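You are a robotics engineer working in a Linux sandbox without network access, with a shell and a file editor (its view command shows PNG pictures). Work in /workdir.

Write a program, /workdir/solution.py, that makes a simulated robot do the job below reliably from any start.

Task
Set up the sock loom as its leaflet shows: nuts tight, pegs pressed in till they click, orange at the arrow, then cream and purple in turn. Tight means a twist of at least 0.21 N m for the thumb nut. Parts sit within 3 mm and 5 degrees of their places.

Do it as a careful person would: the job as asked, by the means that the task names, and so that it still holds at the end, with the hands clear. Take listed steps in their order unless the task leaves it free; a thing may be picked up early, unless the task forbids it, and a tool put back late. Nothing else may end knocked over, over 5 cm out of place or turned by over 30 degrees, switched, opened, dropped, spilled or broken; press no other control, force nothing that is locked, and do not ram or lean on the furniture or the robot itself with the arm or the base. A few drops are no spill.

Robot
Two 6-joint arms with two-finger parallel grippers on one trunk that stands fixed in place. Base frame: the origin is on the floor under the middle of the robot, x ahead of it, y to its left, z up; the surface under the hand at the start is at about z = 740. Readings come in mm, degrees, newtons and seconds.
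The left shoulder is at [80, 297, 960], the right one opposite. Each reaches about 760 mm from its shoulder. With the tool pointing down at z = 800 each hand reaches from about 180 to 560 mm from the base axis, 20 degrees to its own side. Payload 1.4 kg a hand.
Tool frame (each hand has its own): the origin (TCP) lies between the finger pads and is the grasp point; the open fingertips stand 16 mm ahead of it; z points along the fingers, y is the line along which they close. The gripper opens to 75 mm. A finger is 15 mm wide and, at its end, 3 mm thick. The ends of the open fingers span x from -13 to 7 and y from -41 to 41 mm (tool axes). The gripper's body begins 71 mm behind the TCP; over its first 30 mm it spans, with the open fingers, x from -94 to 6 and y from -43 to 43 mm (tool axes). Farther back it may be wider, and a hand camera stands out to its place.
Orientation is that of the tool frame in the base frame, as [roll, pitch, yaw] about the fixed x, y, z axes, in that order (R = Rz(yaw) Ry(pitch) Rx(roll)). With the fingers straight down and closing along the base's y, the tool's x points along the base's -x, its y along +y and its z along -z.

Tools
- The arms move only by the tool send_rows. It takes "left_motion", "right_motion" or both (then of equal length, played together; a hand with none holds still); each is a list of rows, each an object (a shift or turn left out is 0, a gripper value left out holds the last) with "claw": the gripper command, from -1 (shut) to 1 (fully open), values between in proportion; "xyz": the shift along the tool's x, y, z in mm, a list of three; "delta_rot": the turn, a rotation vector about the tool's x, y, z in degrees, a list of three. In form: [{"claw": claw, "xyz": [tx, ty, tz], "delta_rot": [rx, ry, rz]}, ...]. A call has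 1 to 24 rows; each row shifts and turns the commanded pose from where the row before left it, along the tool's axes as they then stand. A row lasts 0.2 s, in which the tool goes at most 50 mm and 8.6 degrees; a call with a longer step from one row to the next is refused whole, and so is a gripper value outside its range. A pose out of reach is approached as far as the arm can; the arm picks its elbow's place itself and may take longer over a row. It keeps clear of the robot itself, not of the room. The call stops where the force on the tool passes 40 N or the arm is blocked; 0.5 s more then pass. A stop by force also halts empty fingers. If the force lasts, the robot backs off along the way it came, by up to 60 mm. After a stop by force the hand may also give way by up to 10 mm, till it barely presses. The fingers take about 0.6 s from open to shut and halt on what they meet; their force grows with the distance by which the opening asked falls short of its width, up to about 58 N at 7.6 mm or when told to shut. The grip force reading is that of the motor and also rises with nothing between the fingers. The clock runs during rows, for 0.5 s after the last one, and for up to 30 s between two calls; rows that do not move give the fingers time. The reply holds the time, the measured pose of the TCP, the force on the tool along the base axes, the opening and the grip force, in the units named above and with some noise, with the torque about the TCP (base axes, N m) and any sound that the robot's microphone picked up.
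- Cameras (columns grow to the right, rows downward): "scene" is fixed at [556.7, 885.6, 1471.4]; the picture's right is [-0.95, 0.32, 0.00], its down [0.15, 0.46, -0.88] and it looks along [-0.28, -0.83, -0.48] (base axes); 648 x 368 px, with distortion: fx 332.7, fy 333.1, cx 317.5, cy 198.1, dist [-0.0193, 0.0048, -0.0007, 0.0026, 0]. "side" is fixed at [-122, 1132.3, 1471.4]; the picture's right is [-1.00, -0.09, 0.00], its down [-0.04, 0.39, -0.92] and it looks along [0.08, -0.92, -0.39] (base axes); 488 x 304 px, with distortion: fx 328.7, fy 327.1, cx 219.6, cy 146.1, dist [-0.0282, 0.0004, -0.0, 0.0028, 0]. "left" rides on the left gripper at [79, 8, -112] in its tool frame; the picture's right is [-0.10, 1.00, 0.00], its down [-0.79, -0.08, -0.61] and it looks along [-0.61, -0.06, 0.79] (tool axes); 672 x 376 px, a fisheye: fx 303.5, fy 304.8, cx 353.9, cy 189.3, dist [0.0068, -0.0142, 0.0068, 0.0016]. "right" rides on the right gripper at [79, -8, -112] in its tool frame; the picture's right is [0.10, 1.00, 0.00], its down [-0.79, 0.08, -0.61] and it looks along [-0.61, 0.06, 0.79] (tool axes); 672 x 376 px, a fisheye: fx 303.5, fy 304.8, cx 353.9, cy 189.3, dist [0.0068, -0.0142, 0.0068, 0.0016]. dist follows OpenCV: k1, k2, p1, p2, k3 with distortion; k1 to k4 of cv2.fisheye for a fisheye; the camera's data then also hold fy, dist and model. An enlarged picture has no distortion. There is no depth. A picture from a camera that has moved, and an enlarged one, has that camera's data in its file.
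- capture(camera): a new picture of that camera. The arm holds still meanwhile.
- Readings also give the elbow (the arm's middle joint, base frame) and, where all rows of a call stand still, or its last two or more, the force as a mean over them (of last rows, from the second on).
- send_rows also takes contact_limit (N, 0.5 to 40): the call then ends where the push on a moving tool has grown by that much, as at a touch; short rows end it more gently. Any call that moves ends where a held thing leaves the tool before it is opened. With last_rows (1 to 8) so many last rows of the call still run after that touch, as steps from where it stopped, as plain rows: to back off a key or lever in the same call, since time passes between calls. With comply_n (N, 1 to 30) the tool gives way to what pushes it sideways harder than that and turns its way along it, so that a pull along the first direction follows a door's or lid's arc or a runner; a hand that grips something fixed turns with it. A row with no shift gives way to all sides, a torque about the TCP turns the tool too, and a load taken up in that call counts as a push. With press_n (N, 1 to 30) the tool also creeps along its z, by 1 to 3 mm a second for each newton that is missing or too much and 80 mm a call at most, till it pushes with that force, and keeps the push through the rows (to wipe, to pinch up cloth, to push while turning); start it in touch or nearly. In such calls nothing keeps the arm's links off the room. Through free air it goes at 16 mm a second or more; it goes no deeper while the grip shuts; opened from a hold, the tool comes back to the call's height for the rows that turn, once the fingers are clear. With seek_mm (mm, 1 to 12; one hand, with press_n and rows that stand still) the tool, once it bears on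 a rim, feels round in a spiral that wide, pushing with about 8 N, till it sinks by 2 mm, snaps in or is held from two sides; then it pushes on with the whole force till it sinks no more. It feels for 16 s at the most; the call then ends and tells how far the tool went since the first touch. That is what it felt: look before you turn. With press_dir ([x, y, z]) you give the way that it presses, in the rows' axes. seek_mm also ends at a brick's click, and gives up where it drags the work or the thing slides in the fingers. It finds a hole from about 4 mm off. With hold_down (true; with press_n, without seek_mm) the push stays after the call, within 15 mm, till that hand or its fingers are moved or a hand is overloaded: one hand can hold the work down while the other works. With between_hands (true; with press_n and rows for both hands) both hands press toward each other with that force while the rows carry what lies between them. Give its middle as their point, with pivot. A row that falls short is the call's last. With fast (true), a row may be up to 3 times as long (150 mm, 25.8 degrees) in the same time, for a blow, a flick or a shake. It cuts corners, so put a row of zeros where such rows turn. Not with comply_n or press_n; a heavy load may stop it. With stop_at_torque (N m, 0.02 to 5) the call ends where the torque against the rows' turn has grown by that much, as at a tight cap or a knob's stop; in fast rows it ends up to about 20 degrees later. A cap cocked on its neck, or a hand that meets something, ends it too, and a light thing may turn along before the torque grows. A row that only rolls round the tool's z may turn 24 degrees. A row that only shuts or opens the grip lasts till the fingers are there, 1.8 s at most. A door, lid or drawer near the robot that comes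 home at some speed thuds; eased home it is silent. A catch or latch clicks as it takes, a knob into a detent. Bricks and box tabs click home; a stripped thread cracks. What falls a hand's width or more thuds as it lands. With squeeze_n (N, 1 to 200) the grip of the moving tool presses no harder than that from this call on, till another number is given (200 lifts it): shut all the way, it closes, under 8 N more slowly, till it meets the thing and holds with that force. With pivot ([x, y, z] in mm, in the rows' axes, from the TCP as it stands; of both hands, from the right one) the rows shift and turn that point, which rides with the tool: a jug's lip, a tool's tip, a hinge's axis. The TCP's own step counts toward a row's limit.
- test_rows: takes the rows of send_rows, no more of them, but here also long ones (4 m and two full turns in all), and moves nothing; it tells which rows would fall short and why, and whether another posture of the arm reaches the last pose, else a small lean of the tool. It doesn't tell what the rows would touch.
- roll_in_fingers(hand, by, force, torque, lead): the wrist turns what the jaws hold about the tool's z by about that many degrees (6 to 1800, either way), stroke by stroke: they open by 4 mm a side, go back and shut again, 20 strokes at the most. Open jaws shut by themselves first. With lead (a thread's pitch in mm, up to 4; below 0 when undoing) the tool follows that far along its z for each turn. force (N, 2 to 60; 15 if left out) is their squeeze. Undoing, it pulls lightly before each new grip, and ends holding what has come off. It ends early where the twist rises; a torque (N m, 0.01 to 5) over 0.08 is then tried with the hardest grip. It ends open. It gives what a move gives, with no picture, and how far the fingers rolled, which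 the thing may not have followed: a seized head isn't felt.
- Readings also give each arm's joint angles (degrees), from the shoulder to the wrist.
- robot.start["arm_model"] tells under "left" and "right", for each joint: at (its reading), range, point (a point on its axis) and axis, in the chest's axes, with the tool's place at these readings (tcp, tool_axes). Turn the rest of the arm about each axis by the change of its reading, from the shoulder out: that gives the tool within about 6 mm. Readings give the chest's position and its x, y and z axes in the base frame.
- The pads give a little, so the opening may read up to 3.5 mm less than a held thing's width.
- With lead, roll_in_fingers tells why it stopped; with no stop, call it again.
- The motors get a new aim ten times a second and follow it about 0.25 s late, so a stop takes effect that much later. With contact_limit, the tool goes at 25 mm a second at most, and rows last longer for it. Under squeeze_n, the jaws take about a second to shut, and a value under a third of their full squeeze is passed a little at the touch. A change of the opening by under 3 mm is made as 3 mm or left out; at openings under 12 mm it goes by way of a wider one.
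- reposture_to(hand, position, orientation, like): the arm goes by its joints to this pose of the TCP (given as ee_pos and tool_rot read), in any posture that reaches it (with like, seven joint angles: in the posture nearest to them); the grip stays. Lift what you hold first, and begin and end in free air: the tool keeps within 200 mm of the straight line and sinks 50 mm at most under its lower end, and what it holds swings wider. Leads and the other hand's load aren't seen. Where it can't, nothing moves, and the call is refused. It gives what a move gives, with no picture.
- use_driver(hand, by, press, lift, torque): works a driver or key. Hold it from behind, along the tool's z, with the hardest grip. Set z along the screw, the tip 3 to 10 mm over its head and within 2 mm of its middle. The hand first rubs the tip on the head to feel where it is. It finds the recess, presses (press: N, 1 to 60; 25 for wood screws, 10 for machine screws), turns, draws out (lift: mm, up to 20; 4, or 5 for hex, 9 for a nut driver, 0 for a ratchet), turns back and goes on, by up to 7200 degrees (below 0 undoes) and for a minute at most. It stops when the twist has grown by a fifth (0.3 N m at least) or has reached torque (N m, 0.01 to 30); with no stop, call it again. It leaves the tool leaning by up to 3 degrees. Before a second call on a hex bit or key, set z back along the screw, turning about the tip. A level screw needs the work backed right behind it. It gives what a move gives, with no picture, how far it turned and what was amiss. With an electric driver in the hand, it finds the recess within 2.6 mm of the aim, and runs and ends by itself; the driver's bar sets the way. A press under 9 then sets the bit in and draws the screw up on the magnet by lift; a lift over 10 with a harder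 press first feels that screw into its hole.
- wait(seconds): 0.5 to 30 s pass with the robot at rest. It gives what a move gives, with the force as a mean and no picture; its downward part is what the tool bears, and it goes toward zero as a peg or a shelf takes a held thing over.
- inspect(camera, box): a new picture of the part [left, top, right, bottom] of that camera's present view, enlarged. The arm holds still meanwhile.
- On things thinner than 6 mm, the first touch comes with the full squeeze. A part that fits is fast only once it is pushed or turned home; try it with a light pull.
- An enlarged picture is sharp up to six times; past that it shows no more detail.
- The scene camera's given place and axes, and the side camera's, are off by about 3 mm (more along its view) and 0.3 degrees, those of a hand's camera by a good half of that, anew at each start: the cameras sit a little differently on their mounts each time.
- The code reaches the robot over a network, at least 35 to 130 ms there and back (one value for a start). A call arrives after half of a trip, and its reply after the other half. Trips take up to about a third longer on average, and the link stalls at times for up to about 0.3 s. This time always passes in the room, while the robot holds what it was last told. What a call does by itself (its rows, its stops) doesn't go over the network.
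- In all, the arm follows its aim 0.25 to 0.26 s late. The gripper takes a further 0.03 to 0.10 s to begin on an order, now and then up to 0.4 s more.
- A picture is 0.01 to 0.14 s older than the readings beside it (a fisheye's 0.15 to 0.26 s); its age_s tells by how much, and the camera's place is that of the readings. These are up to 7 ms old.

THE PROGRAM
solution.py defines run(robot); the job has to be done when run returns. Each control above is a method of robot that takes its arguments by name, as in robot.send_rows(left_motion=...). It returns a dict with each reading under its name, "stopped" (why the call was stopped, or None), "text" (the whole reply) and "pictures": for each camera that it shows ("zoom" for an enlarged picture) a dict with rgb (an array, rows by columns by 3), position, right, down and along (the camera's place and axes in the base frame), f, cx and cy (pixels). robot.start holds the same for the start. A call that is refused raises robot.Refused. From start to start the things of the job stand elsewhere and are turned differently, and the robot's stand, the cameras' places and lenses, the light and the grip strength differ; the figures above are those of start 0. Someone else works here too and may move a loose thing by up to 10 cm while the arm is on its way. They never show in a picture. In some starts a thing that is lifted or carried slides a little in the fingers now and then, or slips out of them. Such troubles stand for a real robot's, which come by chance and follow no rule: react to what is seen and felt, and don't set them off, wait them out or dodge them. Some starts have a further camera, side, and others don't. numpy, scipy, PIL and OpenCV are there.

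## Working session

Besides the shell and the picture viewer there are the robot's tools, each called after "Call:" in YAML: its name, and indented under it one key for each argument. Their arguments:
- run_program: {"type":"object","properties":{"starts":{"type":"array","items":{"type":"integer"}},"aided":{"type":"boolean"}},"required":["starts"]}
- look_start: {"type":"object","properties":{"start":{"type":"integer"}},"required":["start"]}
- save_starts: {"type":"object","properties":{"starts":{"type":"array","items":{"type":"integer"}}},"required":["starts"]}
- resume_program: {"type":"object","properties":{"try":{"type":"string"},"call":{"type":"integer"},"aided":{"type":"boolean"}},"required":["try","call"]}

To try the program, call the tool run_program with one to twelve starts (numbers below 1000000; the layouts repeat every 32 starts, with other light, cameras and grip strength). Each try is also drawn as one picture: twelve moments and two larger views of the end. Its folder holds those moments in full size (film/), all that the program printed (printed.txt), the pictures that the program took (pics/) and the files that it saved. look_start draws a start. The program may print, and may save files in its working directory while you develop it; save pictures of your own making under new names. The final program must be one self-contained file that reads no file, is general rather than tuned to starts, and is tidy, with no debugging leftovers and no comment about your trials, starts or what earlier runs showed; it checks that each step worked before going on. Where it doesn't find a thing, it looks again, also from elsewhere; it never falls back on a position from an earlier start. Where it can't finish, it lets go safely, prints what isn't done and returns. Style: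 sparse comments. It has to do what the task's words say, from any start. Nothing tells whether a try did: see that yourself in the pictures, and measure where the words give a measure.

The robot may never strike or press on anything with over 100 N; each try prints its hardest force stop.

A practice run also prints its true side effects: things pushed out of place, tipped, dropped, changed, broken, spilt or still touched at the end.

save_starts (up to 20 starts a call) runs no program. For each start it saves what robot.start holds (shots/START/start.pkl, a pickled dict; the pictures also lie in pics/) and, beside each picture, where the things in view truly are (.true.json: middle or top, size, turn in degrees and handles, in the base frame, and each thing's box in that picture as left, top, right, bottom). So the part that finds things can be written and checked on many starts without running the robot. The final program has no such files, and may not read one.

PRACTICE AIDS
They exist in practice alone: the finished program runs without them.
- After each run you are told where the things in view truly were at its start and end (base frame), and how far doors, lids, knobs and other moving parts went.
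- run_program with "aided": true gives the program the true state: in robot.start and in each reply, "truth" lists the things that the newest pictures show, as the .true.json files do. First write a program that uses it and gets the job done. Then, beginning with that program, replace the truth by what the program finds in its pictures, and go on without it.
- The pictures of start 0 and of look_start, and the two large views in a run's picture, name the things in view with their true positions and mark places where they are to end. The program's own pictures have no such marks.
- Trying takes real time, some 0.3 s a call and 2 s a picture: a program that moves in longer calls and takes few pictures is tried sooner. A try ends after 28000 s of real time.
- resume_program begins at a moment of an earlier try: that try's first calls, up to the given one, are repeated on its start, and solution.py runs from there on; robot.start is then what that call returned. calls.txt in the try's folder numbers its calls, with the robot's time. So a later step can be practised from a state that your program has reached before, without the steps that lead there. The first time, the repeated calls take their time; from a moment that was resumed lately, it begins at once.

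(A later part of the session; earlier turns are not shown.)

View /workdir/v/a.png

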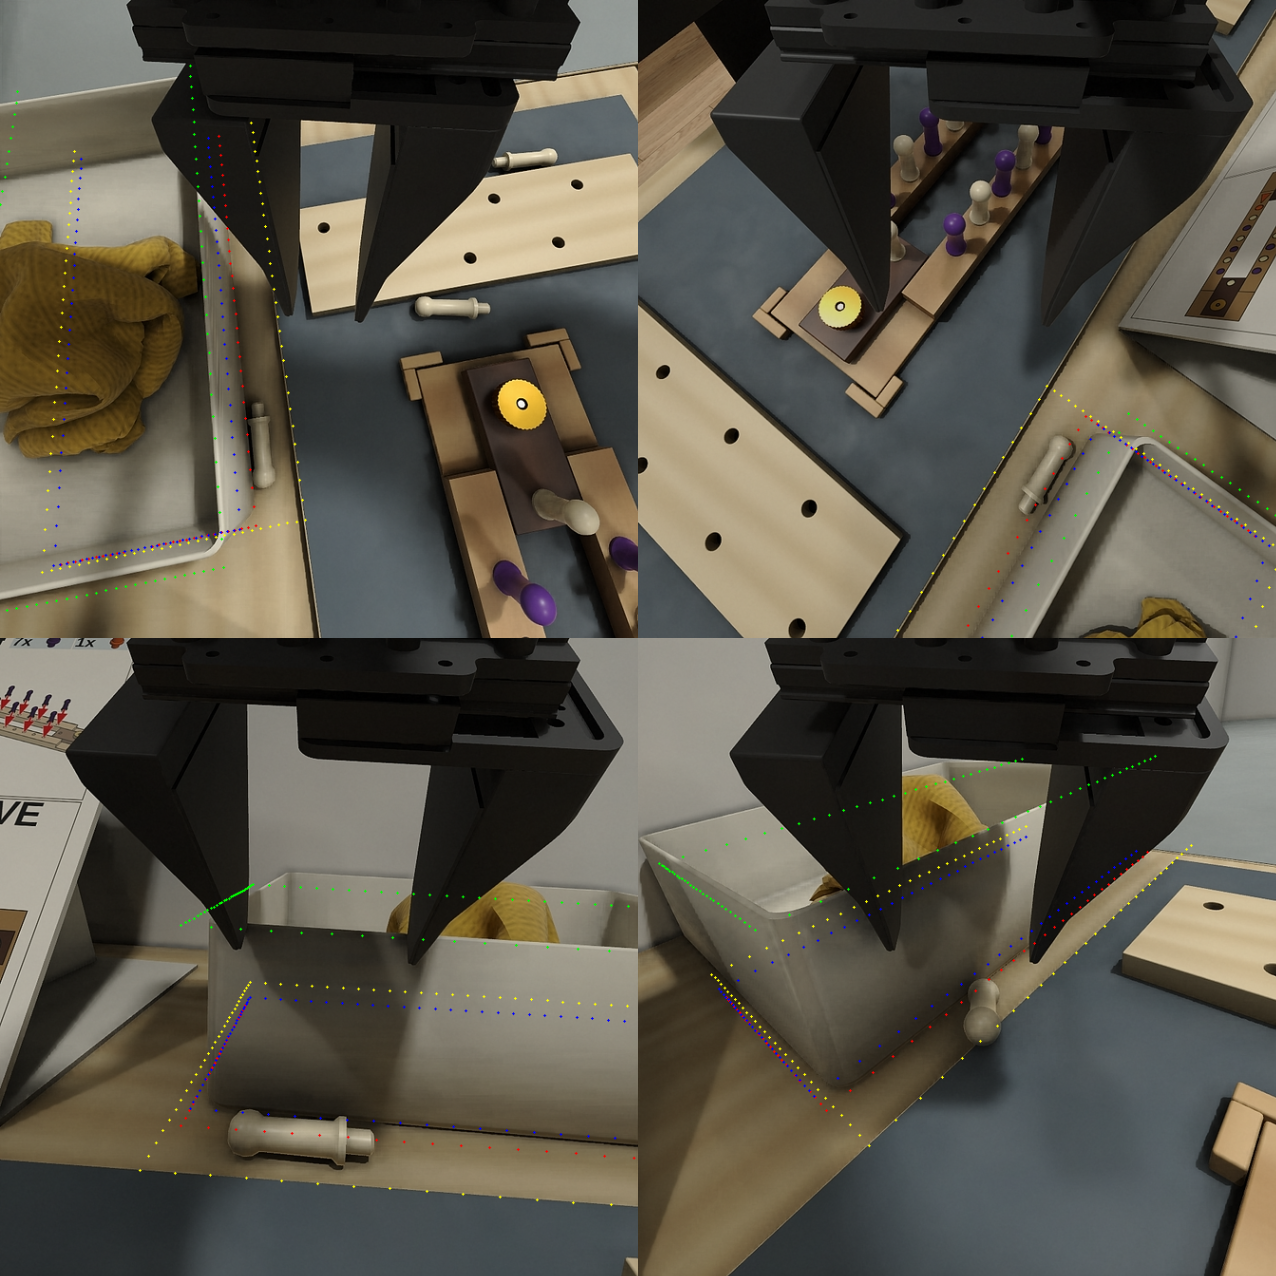

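```bash
cd /workdir && wc -l src/*.py && cat src/a_kin.py src/b_world.py
```

```text
  145 src/a_kin.py
  159 src/b_world.py
  180 src/c_view.py
  264 src/d_find.py
  375 src/e_arm.py
  229 src/f_plan.py
  653 src/g_job.py
 2005 total
"""Sets up the sock loom: two bridges, two thumb nuts, then sixteen pegs, in the leaflet's order.

Lengths are mm and angles degrees. The scene frame has the base's axes and its origin under the loom's middle.
"""
import contextlib
import itertools
from collections import namedtuple

import cv2
import numpy as np
from numpy.linalg import norm
from scipy.spatial.transform import Rotation

UP = np.array([0.0, 0.0, 1.0])
DOWN = np.diag([-1.0, 1.0, -1.0])


class Trouble(Exception):
    """A step did not work; the caller looks again and retries."""


def unit(v):
    return np.asarray(v, float) / norm(v, axis=-1, keepdims=True)


def expm(v):
    return Rotation.from_rotvec(v).as_matrix()


def logm(R):
    return Rotation.from_matrix(R).as_rotvec()


def rot(axis, degrees):
    a = np.radians(np.asarray(degrees, float))
    i = 'xyz'.index(axis)
    j, k = (i + 1) % 3, (i + 2) % 3
    R = np.zeros(a.shape + (3, 3))
    R[..., i, i] = 1
    R[..., j, j] = R[..., k, k] = np.cos(a)
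    R[..., j, k], R[..., k, j] = -np.sin(a), np.sin(a)
    return R


def apply(R, v):
    return (R @ np.asarray(v, float)[..., None])[..., 0]


def place(p, R, points):
    return p[..., None, :] + points @ np.swapaxes(R, -1, -2)


def grid(*axes):
    return [g.ravel() for g in np.meshgrid(*[np.asarray(a, float) for a in axes], indexing='ij')]


def heading(v):
    return np.degrees(np.arctan2(v[..., 1], v[..., 0]))


def tool(yaw=0.0, lean=0.0, side=0.0):
    """Fingers down; a lean swings them towards yaw and lowers the camera, side tilts the closing line."""
    return rot('z', yaw) @ rot('x', side) @ rot('y', -np.asarray(lean, float)) @ DOWN


# ---------------------------------------------------------------- kinematics

SIDE = {'left': 1.0, 'right': -1.0}
Q_LO = np.array([-148.0, -88, 20, -88, 2, -118])
Q_HI = np.array([173.0, 118, 175, 88, 178, 118])
TCP = np.array([44.0, 0, 166.3])


def foot(hand):
    return np.array([60.0, 300 * SIDE[hand], 960])


def chain(hand, q):
    s = SIDE[hand]
    R0 = rot('z', -s * q[..., 0])
    R1 = R0 @ rot('y', q[..., 1])
    R2 = R1 @ rot('y', q[..., 2] - 90)
    R3 = R2 @ rot('y', q[..., 3] - 90)
    R4 = R3 @ rot('x', s * (q[..., 4] - 90))
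    R = R4 @ rot('z', s * q[..., 5]) @ DOWN
    shoulder = foot(hand) + R0 @ [20.0, 0, 0]
    elbow = shoulder + R1 @ [0, 0, 264.0]
    wrist = elbow + R2 @ [245.0, 0, 60]
    cuff = wrist + R3 @ [0, 0, -74.0]
    axes = [-s * R0[..., 2], R0[..., 1], R0[..., 1], R0[..., 1], s * R3[..., 0], s * R4[..., 2]]
    return cuff + R @ TCP, R, [foot(hand), shoulder, elbow, wrist, cuff, cuff], axes, (R1, R2, R3)


def fk(hand, q):
    return chain(hand, q)[:2]


def ik(hand, p, R):
    s = SIDE[hand]
    w = p - R @ TCP - foot(hand)
    yaw = heading(w)
    L = rot('z', -yaw) @ R @ DOWN
    pitch = np.arctan2(L[..., 0, 2], L[..., 2, 2])
    tilt = np.degrees(-np.arcsin(np.clip(L[..., 1, 2], -1, 1)))
    roll = np.degrees(np.arctan2(L[..., 1, 0], L[..., 1, 1]))
    x = np.hypot(w[..., 0], w[..., 1]) - 20 + 74 * np.sin(pitch)
    z = w[..., 2] + 74 * np.cos(pitch)
    upper, fore, d = 264.0, np.hypot(245, 60), np.hypot(x, z)
    bend = np.arccos(np.clip((d * d - upper ** 2 - fore ** 2) / (2 * upper * fore), -1, 1))
    q1 = np.degrees(np.arctan2(x, z) - np.arctan2(fore * np.sin(bend), upper + fore * np.cos(bend)))
    q2 = np.degrees(bend + np.arctan2(60, 245))
    return np.stack([-s * yaw, q1, q2, np.degrees(pitch) - q1 - q2 + 180, 90 + s * tilt, s * roll], -1)


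def gravity(hand, q):
    _, R, (_, shoulder, elbow, wrist, cuff, _), axes, _ = chain(hand, q)
    masses = [(1.2, (shoulder + elbow) / 2, 1), (1.0, (elbow + wrist) / 2, 2), (0.4, (wrist + cuff) / 2, 3),
              (0.9, cuff + R @ [10, 0, 50.0], 5)]
    torque = np.zeros(np.shape(q))
    for j, at in enumerate((shoulder, elbow, wrist, cuff, cuff), 1):
        arm = sum(0.0098 * mass * (centre - at) for mass, centre, last in masses if last >= j)
        torque[..., j] = arm[..., 0] * axes[j][..., 1] - arm[..., 1] * axes[j][..., 0]
    return torque


# The read pose is off the true one by joint errors (offset, sine, cosine, sag) and small link errors.
Q_MID = np.array([15.0, 35, 85, 50, 90, 0])
LOOM_GUESS = np.array([490.0, -140, 0])
ERROR_SD = np.r_[2.5, 1.5, 1.0, 0.01, 2.5, 2.5, 1.5, 0.4, 3.0, 2.5, 1.5, 0.5, 3.0, 2.0, 1.5, 1.2, 2.5, 1.0, 1.5, 2.0,
                 3.0, 0.3, 0.3, 2.0, 120, 120, 5, [0.7] * 3, [1.5] * 3, [0.3] * 3, [2.0] * 9]
ORIGIN, AT_TOOL = slice(24, 27), slice(30, 33)
BOARD_DRIFT = np.r_[np.zeros(24), 0.35, 0.35, 0, 0, 0, 0.03, np.zeros(15)]


def true_pose(hand, q, errors):
    a = np.radians(q - Q_MID)
    terms = np.stack([np.ones_like(a), np.sin(a), np.cos(a) - 1, gravity(hand, q)], -1)
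    shape = errors.shape[:-1]
    shift, lean, at_tool, twist, *at_links = np.moveaxis(errors[..., 24:].reshape(shape + (7, 3)), -2, 0)
    p, R, _, _, links = chain(hand, q + (terms * errors[..., :24].reshape(shape + (6, 4))).sum(-1))
    p = p + apply(R, at_tool) + sum(apply(L, d) for L, d in zip(links, at_links))
    lean = expm(np.radians(lean))
    return apply(lean, p - foot(hand)) + foot(hand) + shift - LOOM_GUESS, lean @ R @ expm(np.radians(twist))


# ---------------------------------------------------------------- the kit and the hand

TABLE_Z, MAT_Z, PLATE_Z, RACK_Z, RAIL_Z, STUD_Z = 740.0, 751.0, 759.0, 763.0, 771.0, 785.0


def mirrored(x0, x1, y0, y1, top):
    return [(x0, x1, y0, y1, top), (x0, x1, -y1, -y0, top)]


MAT = (-198.7, 138.9, -409, 409, MAT_Z)
RACKS = mirrored(-165.4, 113.4, 255, 340, RACK_Z)
RAILS = [(-50, -22, -140, 140, RAIL_Z), (22, 50, -140, 140, RAIL_Z)]
PLATES = mirrored(-50, 50, 140, 205, PLATE_Z) + mirrored(-22, 22, 107, 140, PLATE_Z)
BRACKETS = mirrored(-58, -30, 186, 213, PLATE_Z) + mirrored(30, 58, 186, 213, PLATE_Z)
GROUND = np.array([(-240, 500, -900, 450, TABLE_Z), MAT] + RACKS + RAILS + PLATES + BRACKETS, float)
YARN_BOX = np.array([(172, 500, -445, -130, 820)], float)
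TRUNK = np.array([(-100, 160, -420, 420, 850)], float)  # the robot's plate, in the base frame
STUDS = np.array([(0, 173, STUD_Z), (0, -173, STUD_Z)])
RAIL_HOLES = np.array([(x, y, RAIL_Z) for x in (-33, 33) for y in range(90, -91, -30)])
RACK_HOLES = np.array([(x + 68 * k, s * y, RACK_Z) for s in (1, -1) for x, y in ((-145, 275), (-111, 320)) for k in range(4)])
HOLES = np.vstack([RAIL_HOLES, RACK_HOLES])


def lathe(*profile):
    t = np.radians(np.arange(0, 360, 15))
    return np.vstack([np.c_[r * np.cos(t), r * np.sin(t), np.full(len(t), z)] for z, r in profile])


def block(x0, x1, y0, y1, top, bottom):
    return np.stack(grid((x0, x1), (y0, y1), (bottom, top)), -1)


# Convex pieces. A peg's origin is its head's middle, with z towards the head; a bridge's is the top of its stud hole,
# with x towards its peg hole; a nut's is the middle of its top.
PEG_TIP, PEG_COLLAR, HEAD, HOLE_SPAN = -45.8, -35.8, 6.5, 54.0
SHAPES = {
    'peg': [lathe((PEG_TIP, 3), (-44.6, 4.05), (PEG_COLLAR, 4.05)), lathe((PEG_COLLAR, 7.5), (-33.3, 7.5), (-31.3, 5.85)),
            lathe((-31.3, 5.85), (-6.3, 5.5)), lathe((-6.3, 5.5), (-3.8, HEAD), (3.7, HEAD), (5.6, 4.2), (6.2, 0.3))],
    'bridge': [block(-26, 66, -21.5, 21.5, 0, -12)],
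    'nut': [lathe((-10, 13.85), (0, 13.85)), lathe((-15, 7), (-10, 7))]}


def beads(start, end, radius, count):
    return np.c_[np.linspace(start, end, count), np.full(count, radius)]


BEADS = {
    'peg': np.vstack([beads((0, 0, 0), (0, 0, -34), 7.2, 2), beads((0, 0, -7), (0, 0, -27), 5.8, 5), beads((0, 0, -42), 0, 4, 1)]),
    'bridge': np.vstack([beads((-20, y, -6), (60, y, -6), 6.5, 11) for y in (-15, 0, 15)]),
    'nut': np.c_[lathe((-7.5, 7))[::3], np.full(8, 7.5)]}


class Thing:
    def __init__(self, kind, colour, p, R, score=1.0, seen=1.0, refused=()):
        self.kind, self.colour, self.p, self.R = kind, colour, np.array(p, float), R
        self.score, self.seen, self.refused = score, seen, refused
        self.fixed, self.trust = False, 1

    def moved(self, p, R):
        return Thing(self.kind, self.colour, p, R, self.score, self.seen, self.refused)

    def swung(self, degrees):
        return self.moved(self.p, rot('y', degrees) @ self.R)

    def carried(self, p, R):
        return self.moved(p + R @ self.p, R @ self.R)

    def within(self, p, R):
        return self.moved(R.T @ (self.p - p), R.T @ self.R)

    def standing(self):
        return self.kind == 'peg' and self.R[2, 2] > 0.8

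    def doubtful(self):
        return self.trust < 2 and not self.standing()

    def at(self, *local):
        return self.p + self.R @ local

    def middle(self):
        return self.at(*{'peg': (0, 0, -19.8), 'bridge': (20, 0, -6), 'nut': (0, 0, -7)}[self.kind])

    def foot(self):
        return self.at(0, 0, {'peg': PEG_TIP, 'bridge': -12, 'nut': -15}[self.kind])

    def beads(self):
        return np.c_[place(self.p, self.R, BEADS[self.kind][:, :3]), BEADS[self.kind][:, 3]]


def floor_at(P):
    x, y = P[..., :1], P[..., 1:2]
    over = (x >= GROUND[:, 0]) & (x <= GROUND[:, 1]) & (y >= GROUND[:, 2]) & (y <= GROUND[:, 3])
    return np.where(over, GROUND[:, 4], TABLE_Z).max(-1)


def on_table(P, inset):
    return (P[..., 0] > -240 + inset) & (P[..., 0] < 230 - inset) & (P[..., 1] > -520 + inset) & (P[..., 1] < 450 - inset)


def over_loom(P, margin=0):
    return np.all(np.abs(P[..., :2]) < np.array([50, 205]) + margin, -1)


def rim(x0, x1, y0, y1, top):
    """Points along the free edges of a box's top, each with its outward normal."""
    corners = np.array([(x0, y0, top), (x1, y0, top), (x1, y1, top), (x0, y1, top)])
    for a, b in zip(corners, np.roll(corners, -1, 0)):
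        out = np.cross(unit(b - a), UP)
        yield from (np.r_[P, out] for P in np.linspace(a, b, int(norm(b - a) / 8) + 2)[1:-1] if floor_at(P + 3 * out) < top)


EDGES = np.array([edge for box in RACKS + RAILS + PLATES[:2] + [MAT] for edge in rim(*box)])


def box_gap(P, boxes):
    x, y, z = P[..., :1], P[..., 1:2], P[..., 2:]
    d = [np.maximum(boxes[:, 0] - x, x - boxes[:, 1]), np.maximum(boxes[:, 2] - y, y - boxes[:, 3]), z - boxes[:, 4]]
    outside = np.sqrt(sum(np.maximum(v, 0) ** 2 for v in d))
    return (outside + np.minimum(np.maximum(np.maximum(d[0], d[1]), d[2]), 0)).min(-1)


def bead_gap(P, things, studs=STUDS):
    spheres = np.vstack([np.zeros((0, 4))] + [beads(s - 3 * UP, s - 19 * UP, 3.5, 5) for s in studs] + [t.beads() for t in things])
    gap = np.full(P.shape[:-1], 40.0)
    low = P[..., 2] < spheres[:, 2].max(initial=0) + 47
    if low.any():
        Q = P[low]
        near = spheres[np.all((spheres[:, :2] > Q[:, :2].min(0) - 47) & (spheres[:, :2] < Q[:, :2].max(0) + 47), 1)]
        squares = (Q ** 2).sum(1)[:, None] - 2 * Q @ near[:, :3].T + (near[:, :3] ** 2).sum(1)
        gap[low] = (np.sqrt(np.abs(squares)) - near[:, 3]).min(1, initial=40.0)
    return gap


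def finger(heights):
    """Corners of the finger's cross-sections, with y measured outwards from its pad."""
    z = np.asarray(heights, float)
    back = np.interp(z, (-60, -51, -46, -33, 0, 16), (-97, -97, -75, -50, -20, -7))
    thick = np.interp(z, (-50, -12, 0, 16), (22, 7, 4.7, 2.5))
    return np.vstack([np.c_[6 + (back - 6) * a, thick * b, z] for a in (0, 0.5, 1) for b in (0, 1)])


FINGER = np.vstack([finger((16, 11, 5, -2, -10, -21, -33, -46, -55)), finger((-16, -27, -40, -48.5))[16:]])
HOUSING = np.vstack([block(-97, 6, -45, 45, -58, -100), block(-45, 6, -20, 20, -62, -100), block(73, 99, -20, 20, -100, -127),
                     np.stack(grid((-97, -80), range(-33, 34, 11), [-62]), -1)])

FINGER_OUTLINE = np.array([(6.3, 7.2, -13.7), (6.3, 5, -1.7), (6.3, 2.3, 14.3), (6.3, 0, 14.3), (-6.9, 0, 14.3), (-19.6, 0, -1.7)])


def hand_points(opening):
    sides = np.repeat([1, -1, 0], [len(FINGER), len(FINGER), len(HOUSING)])
    return np.vstack([FINGER, FINGER * [1, -1, 1], HOUSING]) + np.multiply.outer(opening, np.outer(sides, [0, 0.5, 0]))


def camera_mount(hand):
    s = SIDE[hand]
    axes = np.array([[-0.0975 * s, 0.9952, 0], [-0.7867, -0.077 * s, -0.6126], [-0.6097, -0.0597 * s, 0.7903]])
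    return np.array([79.05, 7.77 * s, -112.4]), expm(logm(axes.T))
```

```bash
cd /workdir && cat src/e_arm.py
```

```text
# ---------------------------------------------------------------- arms

BAND = np.array([0.45, 1.2, 1.05, 0.9, 1.0, 0.8])
LAG = np.array([0.42, 0.07, 0.05, 0.06, 0.17, 0.12])
STIFFNESS = np.array([80.0, 80, 80, 10, 10, 10])
JITTER = np.array([0.1, 0.13, 0.13, 0.13, 0.15, 0.15])
SLOP = np.array([0.07, 0.05, 0.05, 0.08, 0.12, 0.15])
SUBSETS = np.array([[k >> j & 1 for j in range(6)] for k in range(1, 64)], bool)
WIDE = (170, 20, 540, 300)
CLEAR_FIT = 0.7
PARK = np.array([-25.0, -8, 100, 72, 90, 0])


def to_rows(p, R, goals):
    """Rows through the goal poses, and where they end; the robot rounds rows, so each makes up for the one before."""
    rows = []
    for goal_p, goal_R in zip(*goals):
        shift, turn = np.round((goal_p - p) @ R, 1), np.round(np.degrees(logm(R.T @ goal_R)), 2)
        p, R = p + R @ shift, R @ expm(np.radians(turn))
        rows.append({'xyz': shift.tolist(), 'delta_rot': turn.tolist()})
    return rows, (p, R)


class Arm:
    """One arm: learns its own errors from pictures, and leads each joint's command by its friction band."""

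    def __init__(self, robot, hand, things, backdrop):
        self.robot, self.hand, self.things, self.backdrop = robot, hand, things, backdrop
        self.errors, self.cov = np.zeros(len(ERROR_SD)), np.diag(ERROR_SD ** 2)
        self.slop = np.zeros(6)
        self.edge = np.array([-BAND, BAND]) * (1 + LAG)
        self.mount = camera_mount(hand)
        self.cmd, self.held, self.heard, self.casts = None, None, '', [np.zeros(2)]
        self.daring = 0.0
        self.read(robot.start, True)

    def listen(self, reply):
        self.heard += ' '.join(line for line in reply['text'].split('\n') if 'heard' in line)
        return reply

    def read(self, reply, halted=False):
        h = self.hand
        q = ik(h, np.array(reply[h + '_ee_pos']), Rotation.from_euler('xyz', reply[h + '_tool_rot'], degrees=True).as_matrix())
        coarse = np.delete(np.array(reply[h + '_joint angles'], float), 2)
        self.motor = q if np.all(np.abs(q - coarse) < 0.5) else coarse
        if halted:
            self.cmd, self.aim = self.motor, fk(h, self.motor)
        self.q = self.motor + LAG * np.clip(self.motor - self.cmd, -BAND, BAND)
        self.opening, self.twist, self.clock = reply[h + '_width'], reply[h + '_torque'][2], reply['time_s']
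        self.listen(reply)

    def pose(self, q=None):
        return true_pose(self.hand, (self.q if q is None else q) + self.slop, self.errors)

    def joints(self, p, R):
        q = np.broadcast_to(self.q, np.shape(p)[:-1] + (6,))
        for _ in range(5):
            (true_p, true_R), (read_p, read_R) = self.pose(q), fk(self.hand, q)
            turn = read_R @ np.swapaxes(true_R, -1, -2)
            q = ik(self.hand, read_p + apply(turn, p - true_p), turn @ R)
        return q

    def base(self):
        return foot(self.hand) + self.errors[ORIGIN] - LOOM_GUESS

    def margin(self, q):
        return np.minimum((q - Q_LO) * [1, 1, 0.5, 1, 1, 1], Q_HI - q).min(-1)

    def clearance(self, p, R, opening=None):
        P = place(p, R, hand_points(self.opening if opening is None else opening))
        trunk = box_gap(P - self.base() + foot(self.hand), TRUNK)
        return np.min([box_gap(P, GROUND), self.backdrop.gap(P) - 2, trunk - 4, bead_gap(P, self.things)], 0).min(-1)

    def leeway(self, q, opening):
        """How far the hand, as the joints read it, is from where the robot shuns its own plate and shoulder."""
        p, R = fk(self.hand, q)
        gap, near = np.full(len(q), 40.0), p[:, 0] < 350
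        P = place(p[near], R[near], hand_points(np.broadcast_to(opening, len(q))[near]))
        shoulder = norm(np.maximum(P - foot(self.hand), [-np.inf, -np.inf, 0]), axis=-1) - 66
        gap[near] = np.minimum(box_gap(P, TRUNK + [0, 9, -12, 12, 12]), shoulder).min(-1)
        return gap

    def load_clearance(self, p, R):
        if self.held is None:
            return np.full(np.shape(p)[:-1], np.inf)
        spheres = self.held.beads()
        P = place(p, R, spheres[:, :3])
        return (np.min([box_gap(P, GROUND), self.backdrop.gap(P), bead_gap(P, self.things)], 0) - spheres[:, 3]).min(-1)

    # -- moving

    def sync(self):
        """Makes the commanded pose the measured one, unless the robot refuses that."""
        p, R = fk(self.hand, self.motor)
        angles = Rotation.from_matrix(R).as_euler('xyz', degrees=True)
        with contextlib.suppress(self.robot.Refused):
            reply = self.robot.reposture_to(hand=self.hand, position=p.tolist(), orientation=angles.tolist())
            self.cmd, self.aim = self.motor, (p, R)
            self.read(reply)

    def play(self, commands, rest=3, claw=None, learn=False, slack=7, **options):
        commands = np.vstack([self.cmd, commands])
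        fine, before = [], self.q
        for a, b in zip(commands, commands[1:]):
            P, R = fk(self.hand, np.linspace(a, b, 9))
            shift, turn = norm(np.diff(P, axis=0), axis=1), np.degrees(norm(logm(R[1:] @ R[:-1].transpose(0, 2, 1)), axis=1))
            pace = max(8 * shift.max() / (30 if self.held else 42), turn.max(), np.abs(b - a).max() / 12)
            fine += list(np.linspace(a, b, int(pace) + 2)[1:])
        fine = np.array(fine + [commands[-1]] * rest)
        for part in np.split(fine, range(24, len(fine), 24)):
            rows, aim = to_rows(*self.aim, fk(self.hand, part))
            if claw is not None:
                rows[0]['claw'], claw = float(np.clip(claw / 37.5 - 1, -1, 1)), None
            reply = self.robot.send_rows(**{self.hand + '_motion': rows}, **options)
            self.cmd, self.aim = part[-1], aim
            halt = reply['stopped'] or 'out of reach' in reply['text'] and 'the pose is out of reach'
            self.read(reply, bool(halt))
            if halt:
                self.sync()
                raise Trouble(halt)
        lead, moved = self.cmd - self.q, self.q - before
        if np.abs(lead).max() > slack:
            self.sync()
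            raise Trouble('the arm fell short of its aim')
        for edge, way in zip(self.edge, (-1, 1)):
            free = (moved * way > 0.25) & (lead * way > 0.4 * BAND) & (lead * way < 2 * BAND)
            edge += 0.3 * learn * free * (lead - edge)

    def follow(self, path, strain=0.0, **options):
        lead, last, commands = np.clip(self.cmd - self.q, *1.3 * self.edge), self.q, []
        for q, extra in zip(path, np.broadcast_to(strain, np.shape(path))):
            moving = np.abs(q - last) > 0.15
            lead = np.where(moving, np.where(q > last, self.edge[1], self.edge[0]), lead)
            last = np.where(moving, q, last)
            commands.append(np.clip(last + lead + extra, Q_LO - [0, 0, 3, 0, 0, 0], Q_HI))
        self.play(commands, learn=not np.any(strain), **options)

    def line(self, p, R=None, step=15, **options):
        p0, R0 = self.pose()
        turn = np.zeros(3) if R is None else logm(R0.T @ R)
        count = int(max(norm(p - p0) / step, np.degrees(norm(turn)) / 6)) + 1
        t = np.arange(1, count + 1)[:, None] / count
        self.follow(self.joints(p0 + (p - p0) * t, R0 @ expm(turn * t)), **options)

    def raised(self, q, height):
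        """The joint angles this much higher; a high way also leads out from the shoulder, to give the wrist room."""
        p, R = self.pose(q)
        out = (p - self.base()) * [1, 1, 0]
        up = self.joints(p + height * (UP + 0.7 * unit(out) * (height > 100 and norm(out) < 250)), R)
        return up if self.margin(up) > 0 else q - np.array([0, 1, 0, -0.4, 0, 0]) * height / 7

    def travel(self, goal, **options):
        """Goes to these joint angles on the lowest way that keeps the hand and its load clear."""
        def room(path):
            p, R = self.pose(path)
            return np.min([self.clearance(p, R), self.load_clearance(p, R), self.leeway(path, self.opening) + 6], 0)

        best, t = None, np.linspace(0, 1, 16)[:, None]
        ends = np.minimum(room(np.array([self.q, goal])), 14)
        for first, second in ((0, 0), (25, 0), (0, 25), (25, 25), (60, 25), (25, 60), (60, 60), (110, 110), (170, 170)):
            way = [self.q, self.raised(self.q, first), self.raised(goal, second), goal]
            path = np.vstack([a + (b - a) * t for a, b in zip(way, way[1:])])
            wanted = np.minimum(14, (ends - 2 + 0.8 * norm(path[:, None] - [self.q, goal], axis=2)).min(1))
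            spare = (room(path) - wanted).min()
            if best is None or spare > best[0]:
                best = spare, [q for q, used in zip(way[1:], (first, second, True)) if used]
            if spare > 0:
                break
        self.follow(best[1], **options)

    def miss(self, p, R, point):
        now_p, now_R = self.pose()
        return np.r_[p + R @ point - now_p - now_R @ point, np.degrees(logm(R @ now_R.T))]

    def settle(self, p, R, point=np.zeros(3), tol=0.8, weights=(1, 1, 1, 0.4, 0.4, 0.4), tries=6):
        """Nudges as few joints as will do until the tool's point is within tol of its goal."""
        weights = np.array(weights, float)
        for _ in range(tries):
            miss = self.miss(p, R, point) * weights
            if norm(miss[:3]) < tol and norm(miss[3:]) < 1.5 * tol:
                break
            P, A = self.pose(self.q + 0.1 * np.eye(7, 6, -1))
            P = P + A @ point
            J = np.hstack([P[1:] - P[0], np.degrees(logm(A[1:] @ A[0].T))]).T * 10 * weights[:, None]
            B = J * SUBSETS[:, None]
            back = B.transpose(0, 2, 1)
            steps = apply(np.linalg.inv(back @ B + 0.01 * np.eye(6)), back @ miss)
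            lead = self.cmd - self.q
            taut = lead * np.sign(steps) > 0.55 * BAND
            scatter = ((B * (JITTER * np.where(taut, 1.0, 1.5))[:, None]) ** 2).sum((1, 2))
            cost = ((miss - steps @ J.T) ** 2).sum(1) + scatter
            k = cost.argmin()
            if cost[k] > miss @ miss:
                break
            edge = np.where(steps[k] > 0, self.edge[1], self.edge[0])
            edge = np.where(taut[k], np.where(np.abs(steps[k]) < 0.6, lead, (lead + edge) / 2), edge).clip(*1.3 * self.edge)
            count = int(np.abs(J @ steps[k])[:3].max() / 6) + 1
            t = np.arange(1, count + 1)[:, None] / count
            self.play(np.where(SUBSETS[k], self.q + edge + steps[k] * t, self.cmd), rest=2, learn=True)
        return self.miss(p, R, point)

    def strain(self, point, force, torque=np.zeros(3)):
        """How far the commands must lead the joints for the tool's point to bear this force and torque."""
        p, R, pivots, axes, _ = chain(self.hand, self.motor)
        moments = [a @ (np.cross(p + R @ point - at, force) / 1000 + torque) for at, a in zip(pivots, axes)]
        return np.degrees(np.array(moments) / STIFFNESS)

    def push(self, point, force, sway=0.0):
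        """Presses the tool's point down, if asked with a torque that goes once round to rock what it holds."""
        def with_friction(lead):
            return lead + np.clip(lead / 0.5, -1, 1) * BAND

        torques = rot('z', np.arange(0, 361, 45)) @ [sway, 0, 0] if sway else []
        rocking = [with_friction(self.strain(point, np.zeros(3), torque)) for torque in torques] + [np.zeros(6)]
        self.play(self.motor + with_friction(self.strain(point, -force * UP)) + rocking, rest=2, slack=40)

    def rise(self, height, step=6):
        self.line(self.pose()[0] + height * UP, step=step)

    def grip(self, opening, squeeze=200):
        self.play([self.cmd], rest=1, claw=opening, squeeze_n=squeeze)

    def draws_out(self):
        """Lifts the held thing off the loom by stages. The loom lies loose: where it comes along, the hand goes back down."""
        for _ in range(6):
            if self.tip()[2] > (RAIL_Z if self.held.kind == 'peg' else STUD_Z) - 3:
                break
            before, (p, R) = self.look(), self.pose()
            P = self.tip() * [1, 1, 0] + np.stack(grid(range(-50, 51), range(-50, 51), [RAIL_Z]), -1)
            P = P[over_loom(P, 4) & before.sees(P) & ~hidden(before, P, [self.held.carried(p, R)], 5)]
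            with contextlib.suppress(Trouble):
                self.line(p + 8 * UP, R, step=2)
            old, new = (cv2.GaussianBlur(view.slopes(), (0, 0), 2) for view in (before, self.picture(WIDE)))
            misfit = [np.abs(sample(new, before.project(P - z * UP)) - sample(old, before.project(P))).sum() for z in range(12)]
            if np.argmin(misfit) < 3:
                self.line(p, R, step=2)
                return False
        self.rise(18, step=3)
        return True

    def tip(self):
        p, R = self.pose()
        return p + R @ self.held.foot()

    def upright(self, R):
        """The orientation nearest to R in which the held thing's axis is vertical."""
        axis = R @ self.held.R[:, 2]
        return expm(unit(np.cross(axis, UP) + 1e-9) * np.arccos(min(axis[2], 1.0))) @ R

    # -- looking

    def picture(self, box):
        reply = self.listen(self.robot.inspect(camera=self.hand, box=[int(v) for v in box]))
        return View(reply['pictures']['zoom'], self.mount, self.opening)

    def look(self):
        view = self.picture(WIDE)
        self.locate(view)
        self.casts += view.cast() if view.holes and not self.held else []
        view.balance(np.median(self.casts, 0))
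        return view

    def zoom(self, points, pad=12):
        """An enlarged view of these points of the scene, placed as the last look placed the arm."""
        p, R = self.pose()
        lens = self.robot.start['pictures'][self.hand]
        X = ((points - p) @ R - self.mount[0]) @ self.mount[1]
        off = norm(X[:, :2], axis=1, keepdims=True) + 1e-9
        uv = X[:, :2] / off * np.arctan2(off, X[:, 2:]) * lens['f'] + [lens['cx'], lens['cy']]
        half = np.maximum(np.ptp(uv, axis=0) / 2 + pad * lens['f'] / X[:, 2].min(), (50, 40))
        middle = (uv.min(0) + uv.max(0)) / 2
        box = np.clip(np.r_[middle - half, middle + half], 0, lens['rgb'].shape[1::-1] * 2)
        view = self.picture(box.astype(int))
        view.pos, view.axes = p + R @ self.mount[0], R @ self.mount[1]
        view.balance(np.median(self.casts, 0))
        return view

    def measure(self, swings=(0,), depth_sd=0.2, view=None):
        """Finds how the held thing lies in the fingers, trying it swung by these angles about the closing line."""
        (p, R), held = self.pose(), self.held
        guesses = [held]
        if len(swings) > 1 and held.kind == 'peg':
            guesses += [held.moved(held.p, expm(np.cross(held.R[:, 2], [0, side, 0])) @ held.R) for side in (-0.12, 0.12)]
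        elif len(swings) > 1:
            guesses += [held.moved(held.p - drop * R[2] * [1, 0, 1], held.R) for drop in (4, 8)]
        guesses = [guess.swung(swing).carried(p, R) for swing in swings for guess in guesses]
        view = view or self.zoom(np.vstack([guess.beads()[:, :3] for guess in guesses]), 14)
        sight = unit(held.p - self.mount[0])
        shifts = R @ (2 * np.eye(3) + (depth_sd - 2) * np.outer(sight, sight))
        turns = R * ((4, 12, 4) if held.kind == 'peg' else (2, 4, 2))
        fits = [trace(view, guess, shifts, turns, (5, 3, 1.5, 0.8, 0.5, 0.4)) for guess in guesses]
        found = max(fits, key=lambda t: t.score - 0.1 * norm(t.R[:, 2] - R @ held.R[:, 2]))
        if found.score > CLEAR_FIT:
            self.held = found.within(p, R)
        return found.score

    def locate(self, view):
        """Places the view by the kit's holes and corrects the arm's errors with it (iterated Kalman update)."""
        count = len(self.errors)
        prior = np.r_[self.errors, np.zeros(6)]
        cov = np.diag(np.r_[np.zeros(count), SLOP ** 2])
        cov[:count, :count] = self.cov + np.diag(BOARD_DRIFT ** 2)

        def linearise(x):
            X = x + 0.01 * np.eye(count + 7, count + 6, -1)
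            p, R = true_pose(self.hand, self.q + X[:, count:], X[:, :count])
            pos, axes = p + R @ self.mount[0], R @ self.mount[1]
            view.pos, view.axes = pos[0], axes[0]
            return np.hstack([pos[1:] - pos[0], logm(axes[1:] @ axes[0].T)]).T / 0.01

        G, x = linearise(prior), prior
        spots, post = dark_spots(view), G @ cov @ G.T
        score, pairs = match_holes(view, 2 * post, spots)
        if len(spots) >= 5 and 2 * len(pairs) < len(spots):
            shoved = cov + np.diag(np.r_[40 * BOARD_DRIFT, np.zeros(6)] ** 2)
            other = match_holes(view, G @ shoved @ G.T, spots)
            if other[0] > score + 15 and len(other[1]) >= 5:
                cov, (score, pairs) = shoved, other
        seen, holes = np.array(pairs if score > 12 else [], int).reshape(-1, 2).T
        for reach in (0, 0, 0, 0, 4, 2.5, 1.2, 0.8):
            J, r = hole_misfit(view, spots[seen, :2], HOLES[holes])
            Je, re = edge_misfit(view, post, reach) if reach else (J[:0], r[:0])
            C, d, step = G @ cov @ G.T, G @ (x - prior), np.zeros(6)
            for width in (2 * reach, reach, reach / 2, 0):
                weight = 1 / (1 + ((re - Je @ step) / max(width, 0.6)) ** 2) ** 2
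                A, b = J.T @ J + Je.T * weight @ Je, J.T @ r + Je.T * weight @ re
                pull = np.linalg.solve(np.eye(6) + A @ C, b + A @ d)
                step = C @ pull - d
            x, gain = prior + cov @ G.T @ pull, np.linalg.solve(np.eye(6) + A @ C, A)
            post, shrink = C - C @ gain @ C, cov @ G.T @ gain @ G @ cov
            G = linearise(x)
        view.holes, view.edges, view.cov = len(holes), int(weight.sum()), post
        self.errors, self.slop, self.cov = x[:count], x[count:], (cov - (shrink + shrink.T) / 2)[:count, :count]

    def align_camera(self, views):
        """Finds where the camera sits on its mount from the outline of the open fingers, which all views share."""
        edges = np.median([view.slopes() / (view.slopes() + 0.1) for view in views], 0).astype(np.float32)
        side = np.vstack([np.linspace(a, b, 8)[1:-1] for a, b in zip(FINGER_OUTLINE, FINGER_OUTLINE[1:])]) + [0, self.opening / 2, 0]
        points, view, shift = np.vstack([side, side * [1, -1, 1]]), views[0], np.zeros(3)
        view.pos, view.axes = self.mount
        for step in (1.2, 0.4, 0.12):
            trials = shift + step * np.stack(grid(*[range(-4, 5)] * 3), -1)
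            shift = trials[sample(edges, view.project(points - trials[:, None])).mean(1).argmax()]
        self.mount = self.mount[0] + shift, self.mount[1]
        self.errors[AT_TOOL] -= shift

    def viewpoint(self, target, distance, rng):
        yaw, lean, side = grid(np.arange(-135, 136, 15), np.arange(-24, 49, 8), (-30, -15, 0, 15, 30))
        R = tool(yaw, lean, side)
        sight = unit([-0.3, 0, 1])
        p = target - R @ (self.mount[0] + distance * sight)
        q = self.joints(p, R)
        slant = np.degrees(np.arccos(-(R @ sight)[:, 2]))
        cost = slant + 0.1 * np.abs(q - self.q).max(1) + 0.2 * np.abs(side) + rng.uniform(0, 5, len(q))
        order = [k for k in np.argsort(cost) if self.margin(q[k]) > 4][:150]
        clear = np.nonzero(self.clearance(p[order], R[order]) > 16)[0] if order else []
        return q[order[clear[0]]] if len(clear) else None

    def calibrate(self):
        s = SIDE[self.hand]
        views = []
        for x, y in ((-70, 190), (-70, 110), (-130, 220), (-30, 260), (-130, 120)):
            self.line(np.array([x, s * y, 950.0]), tool(0, 10), step=40)
            views.append(self.look())
            if views[-1].holes >= 7:
                break
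        else:
            raise Trouble('the loom is not to be seen')
        for (x, y, z), yaw, lean, side in (((-40, 130, 880), -40, 25, 0), ((-70, 260, 870), 10, 10, 15), ((-10, 240, 870), 60, 30, -10)):
            q = self.joints(np.array([x, s * y, z], float), tool(s * yaw, lean, s * side))
            self.travel(np.clip(q, Q_LO + [0, 0, 15, 3, 3, 3], Q_HI - 3))
            views.append(self.look())
        self.align_camera(views)
```

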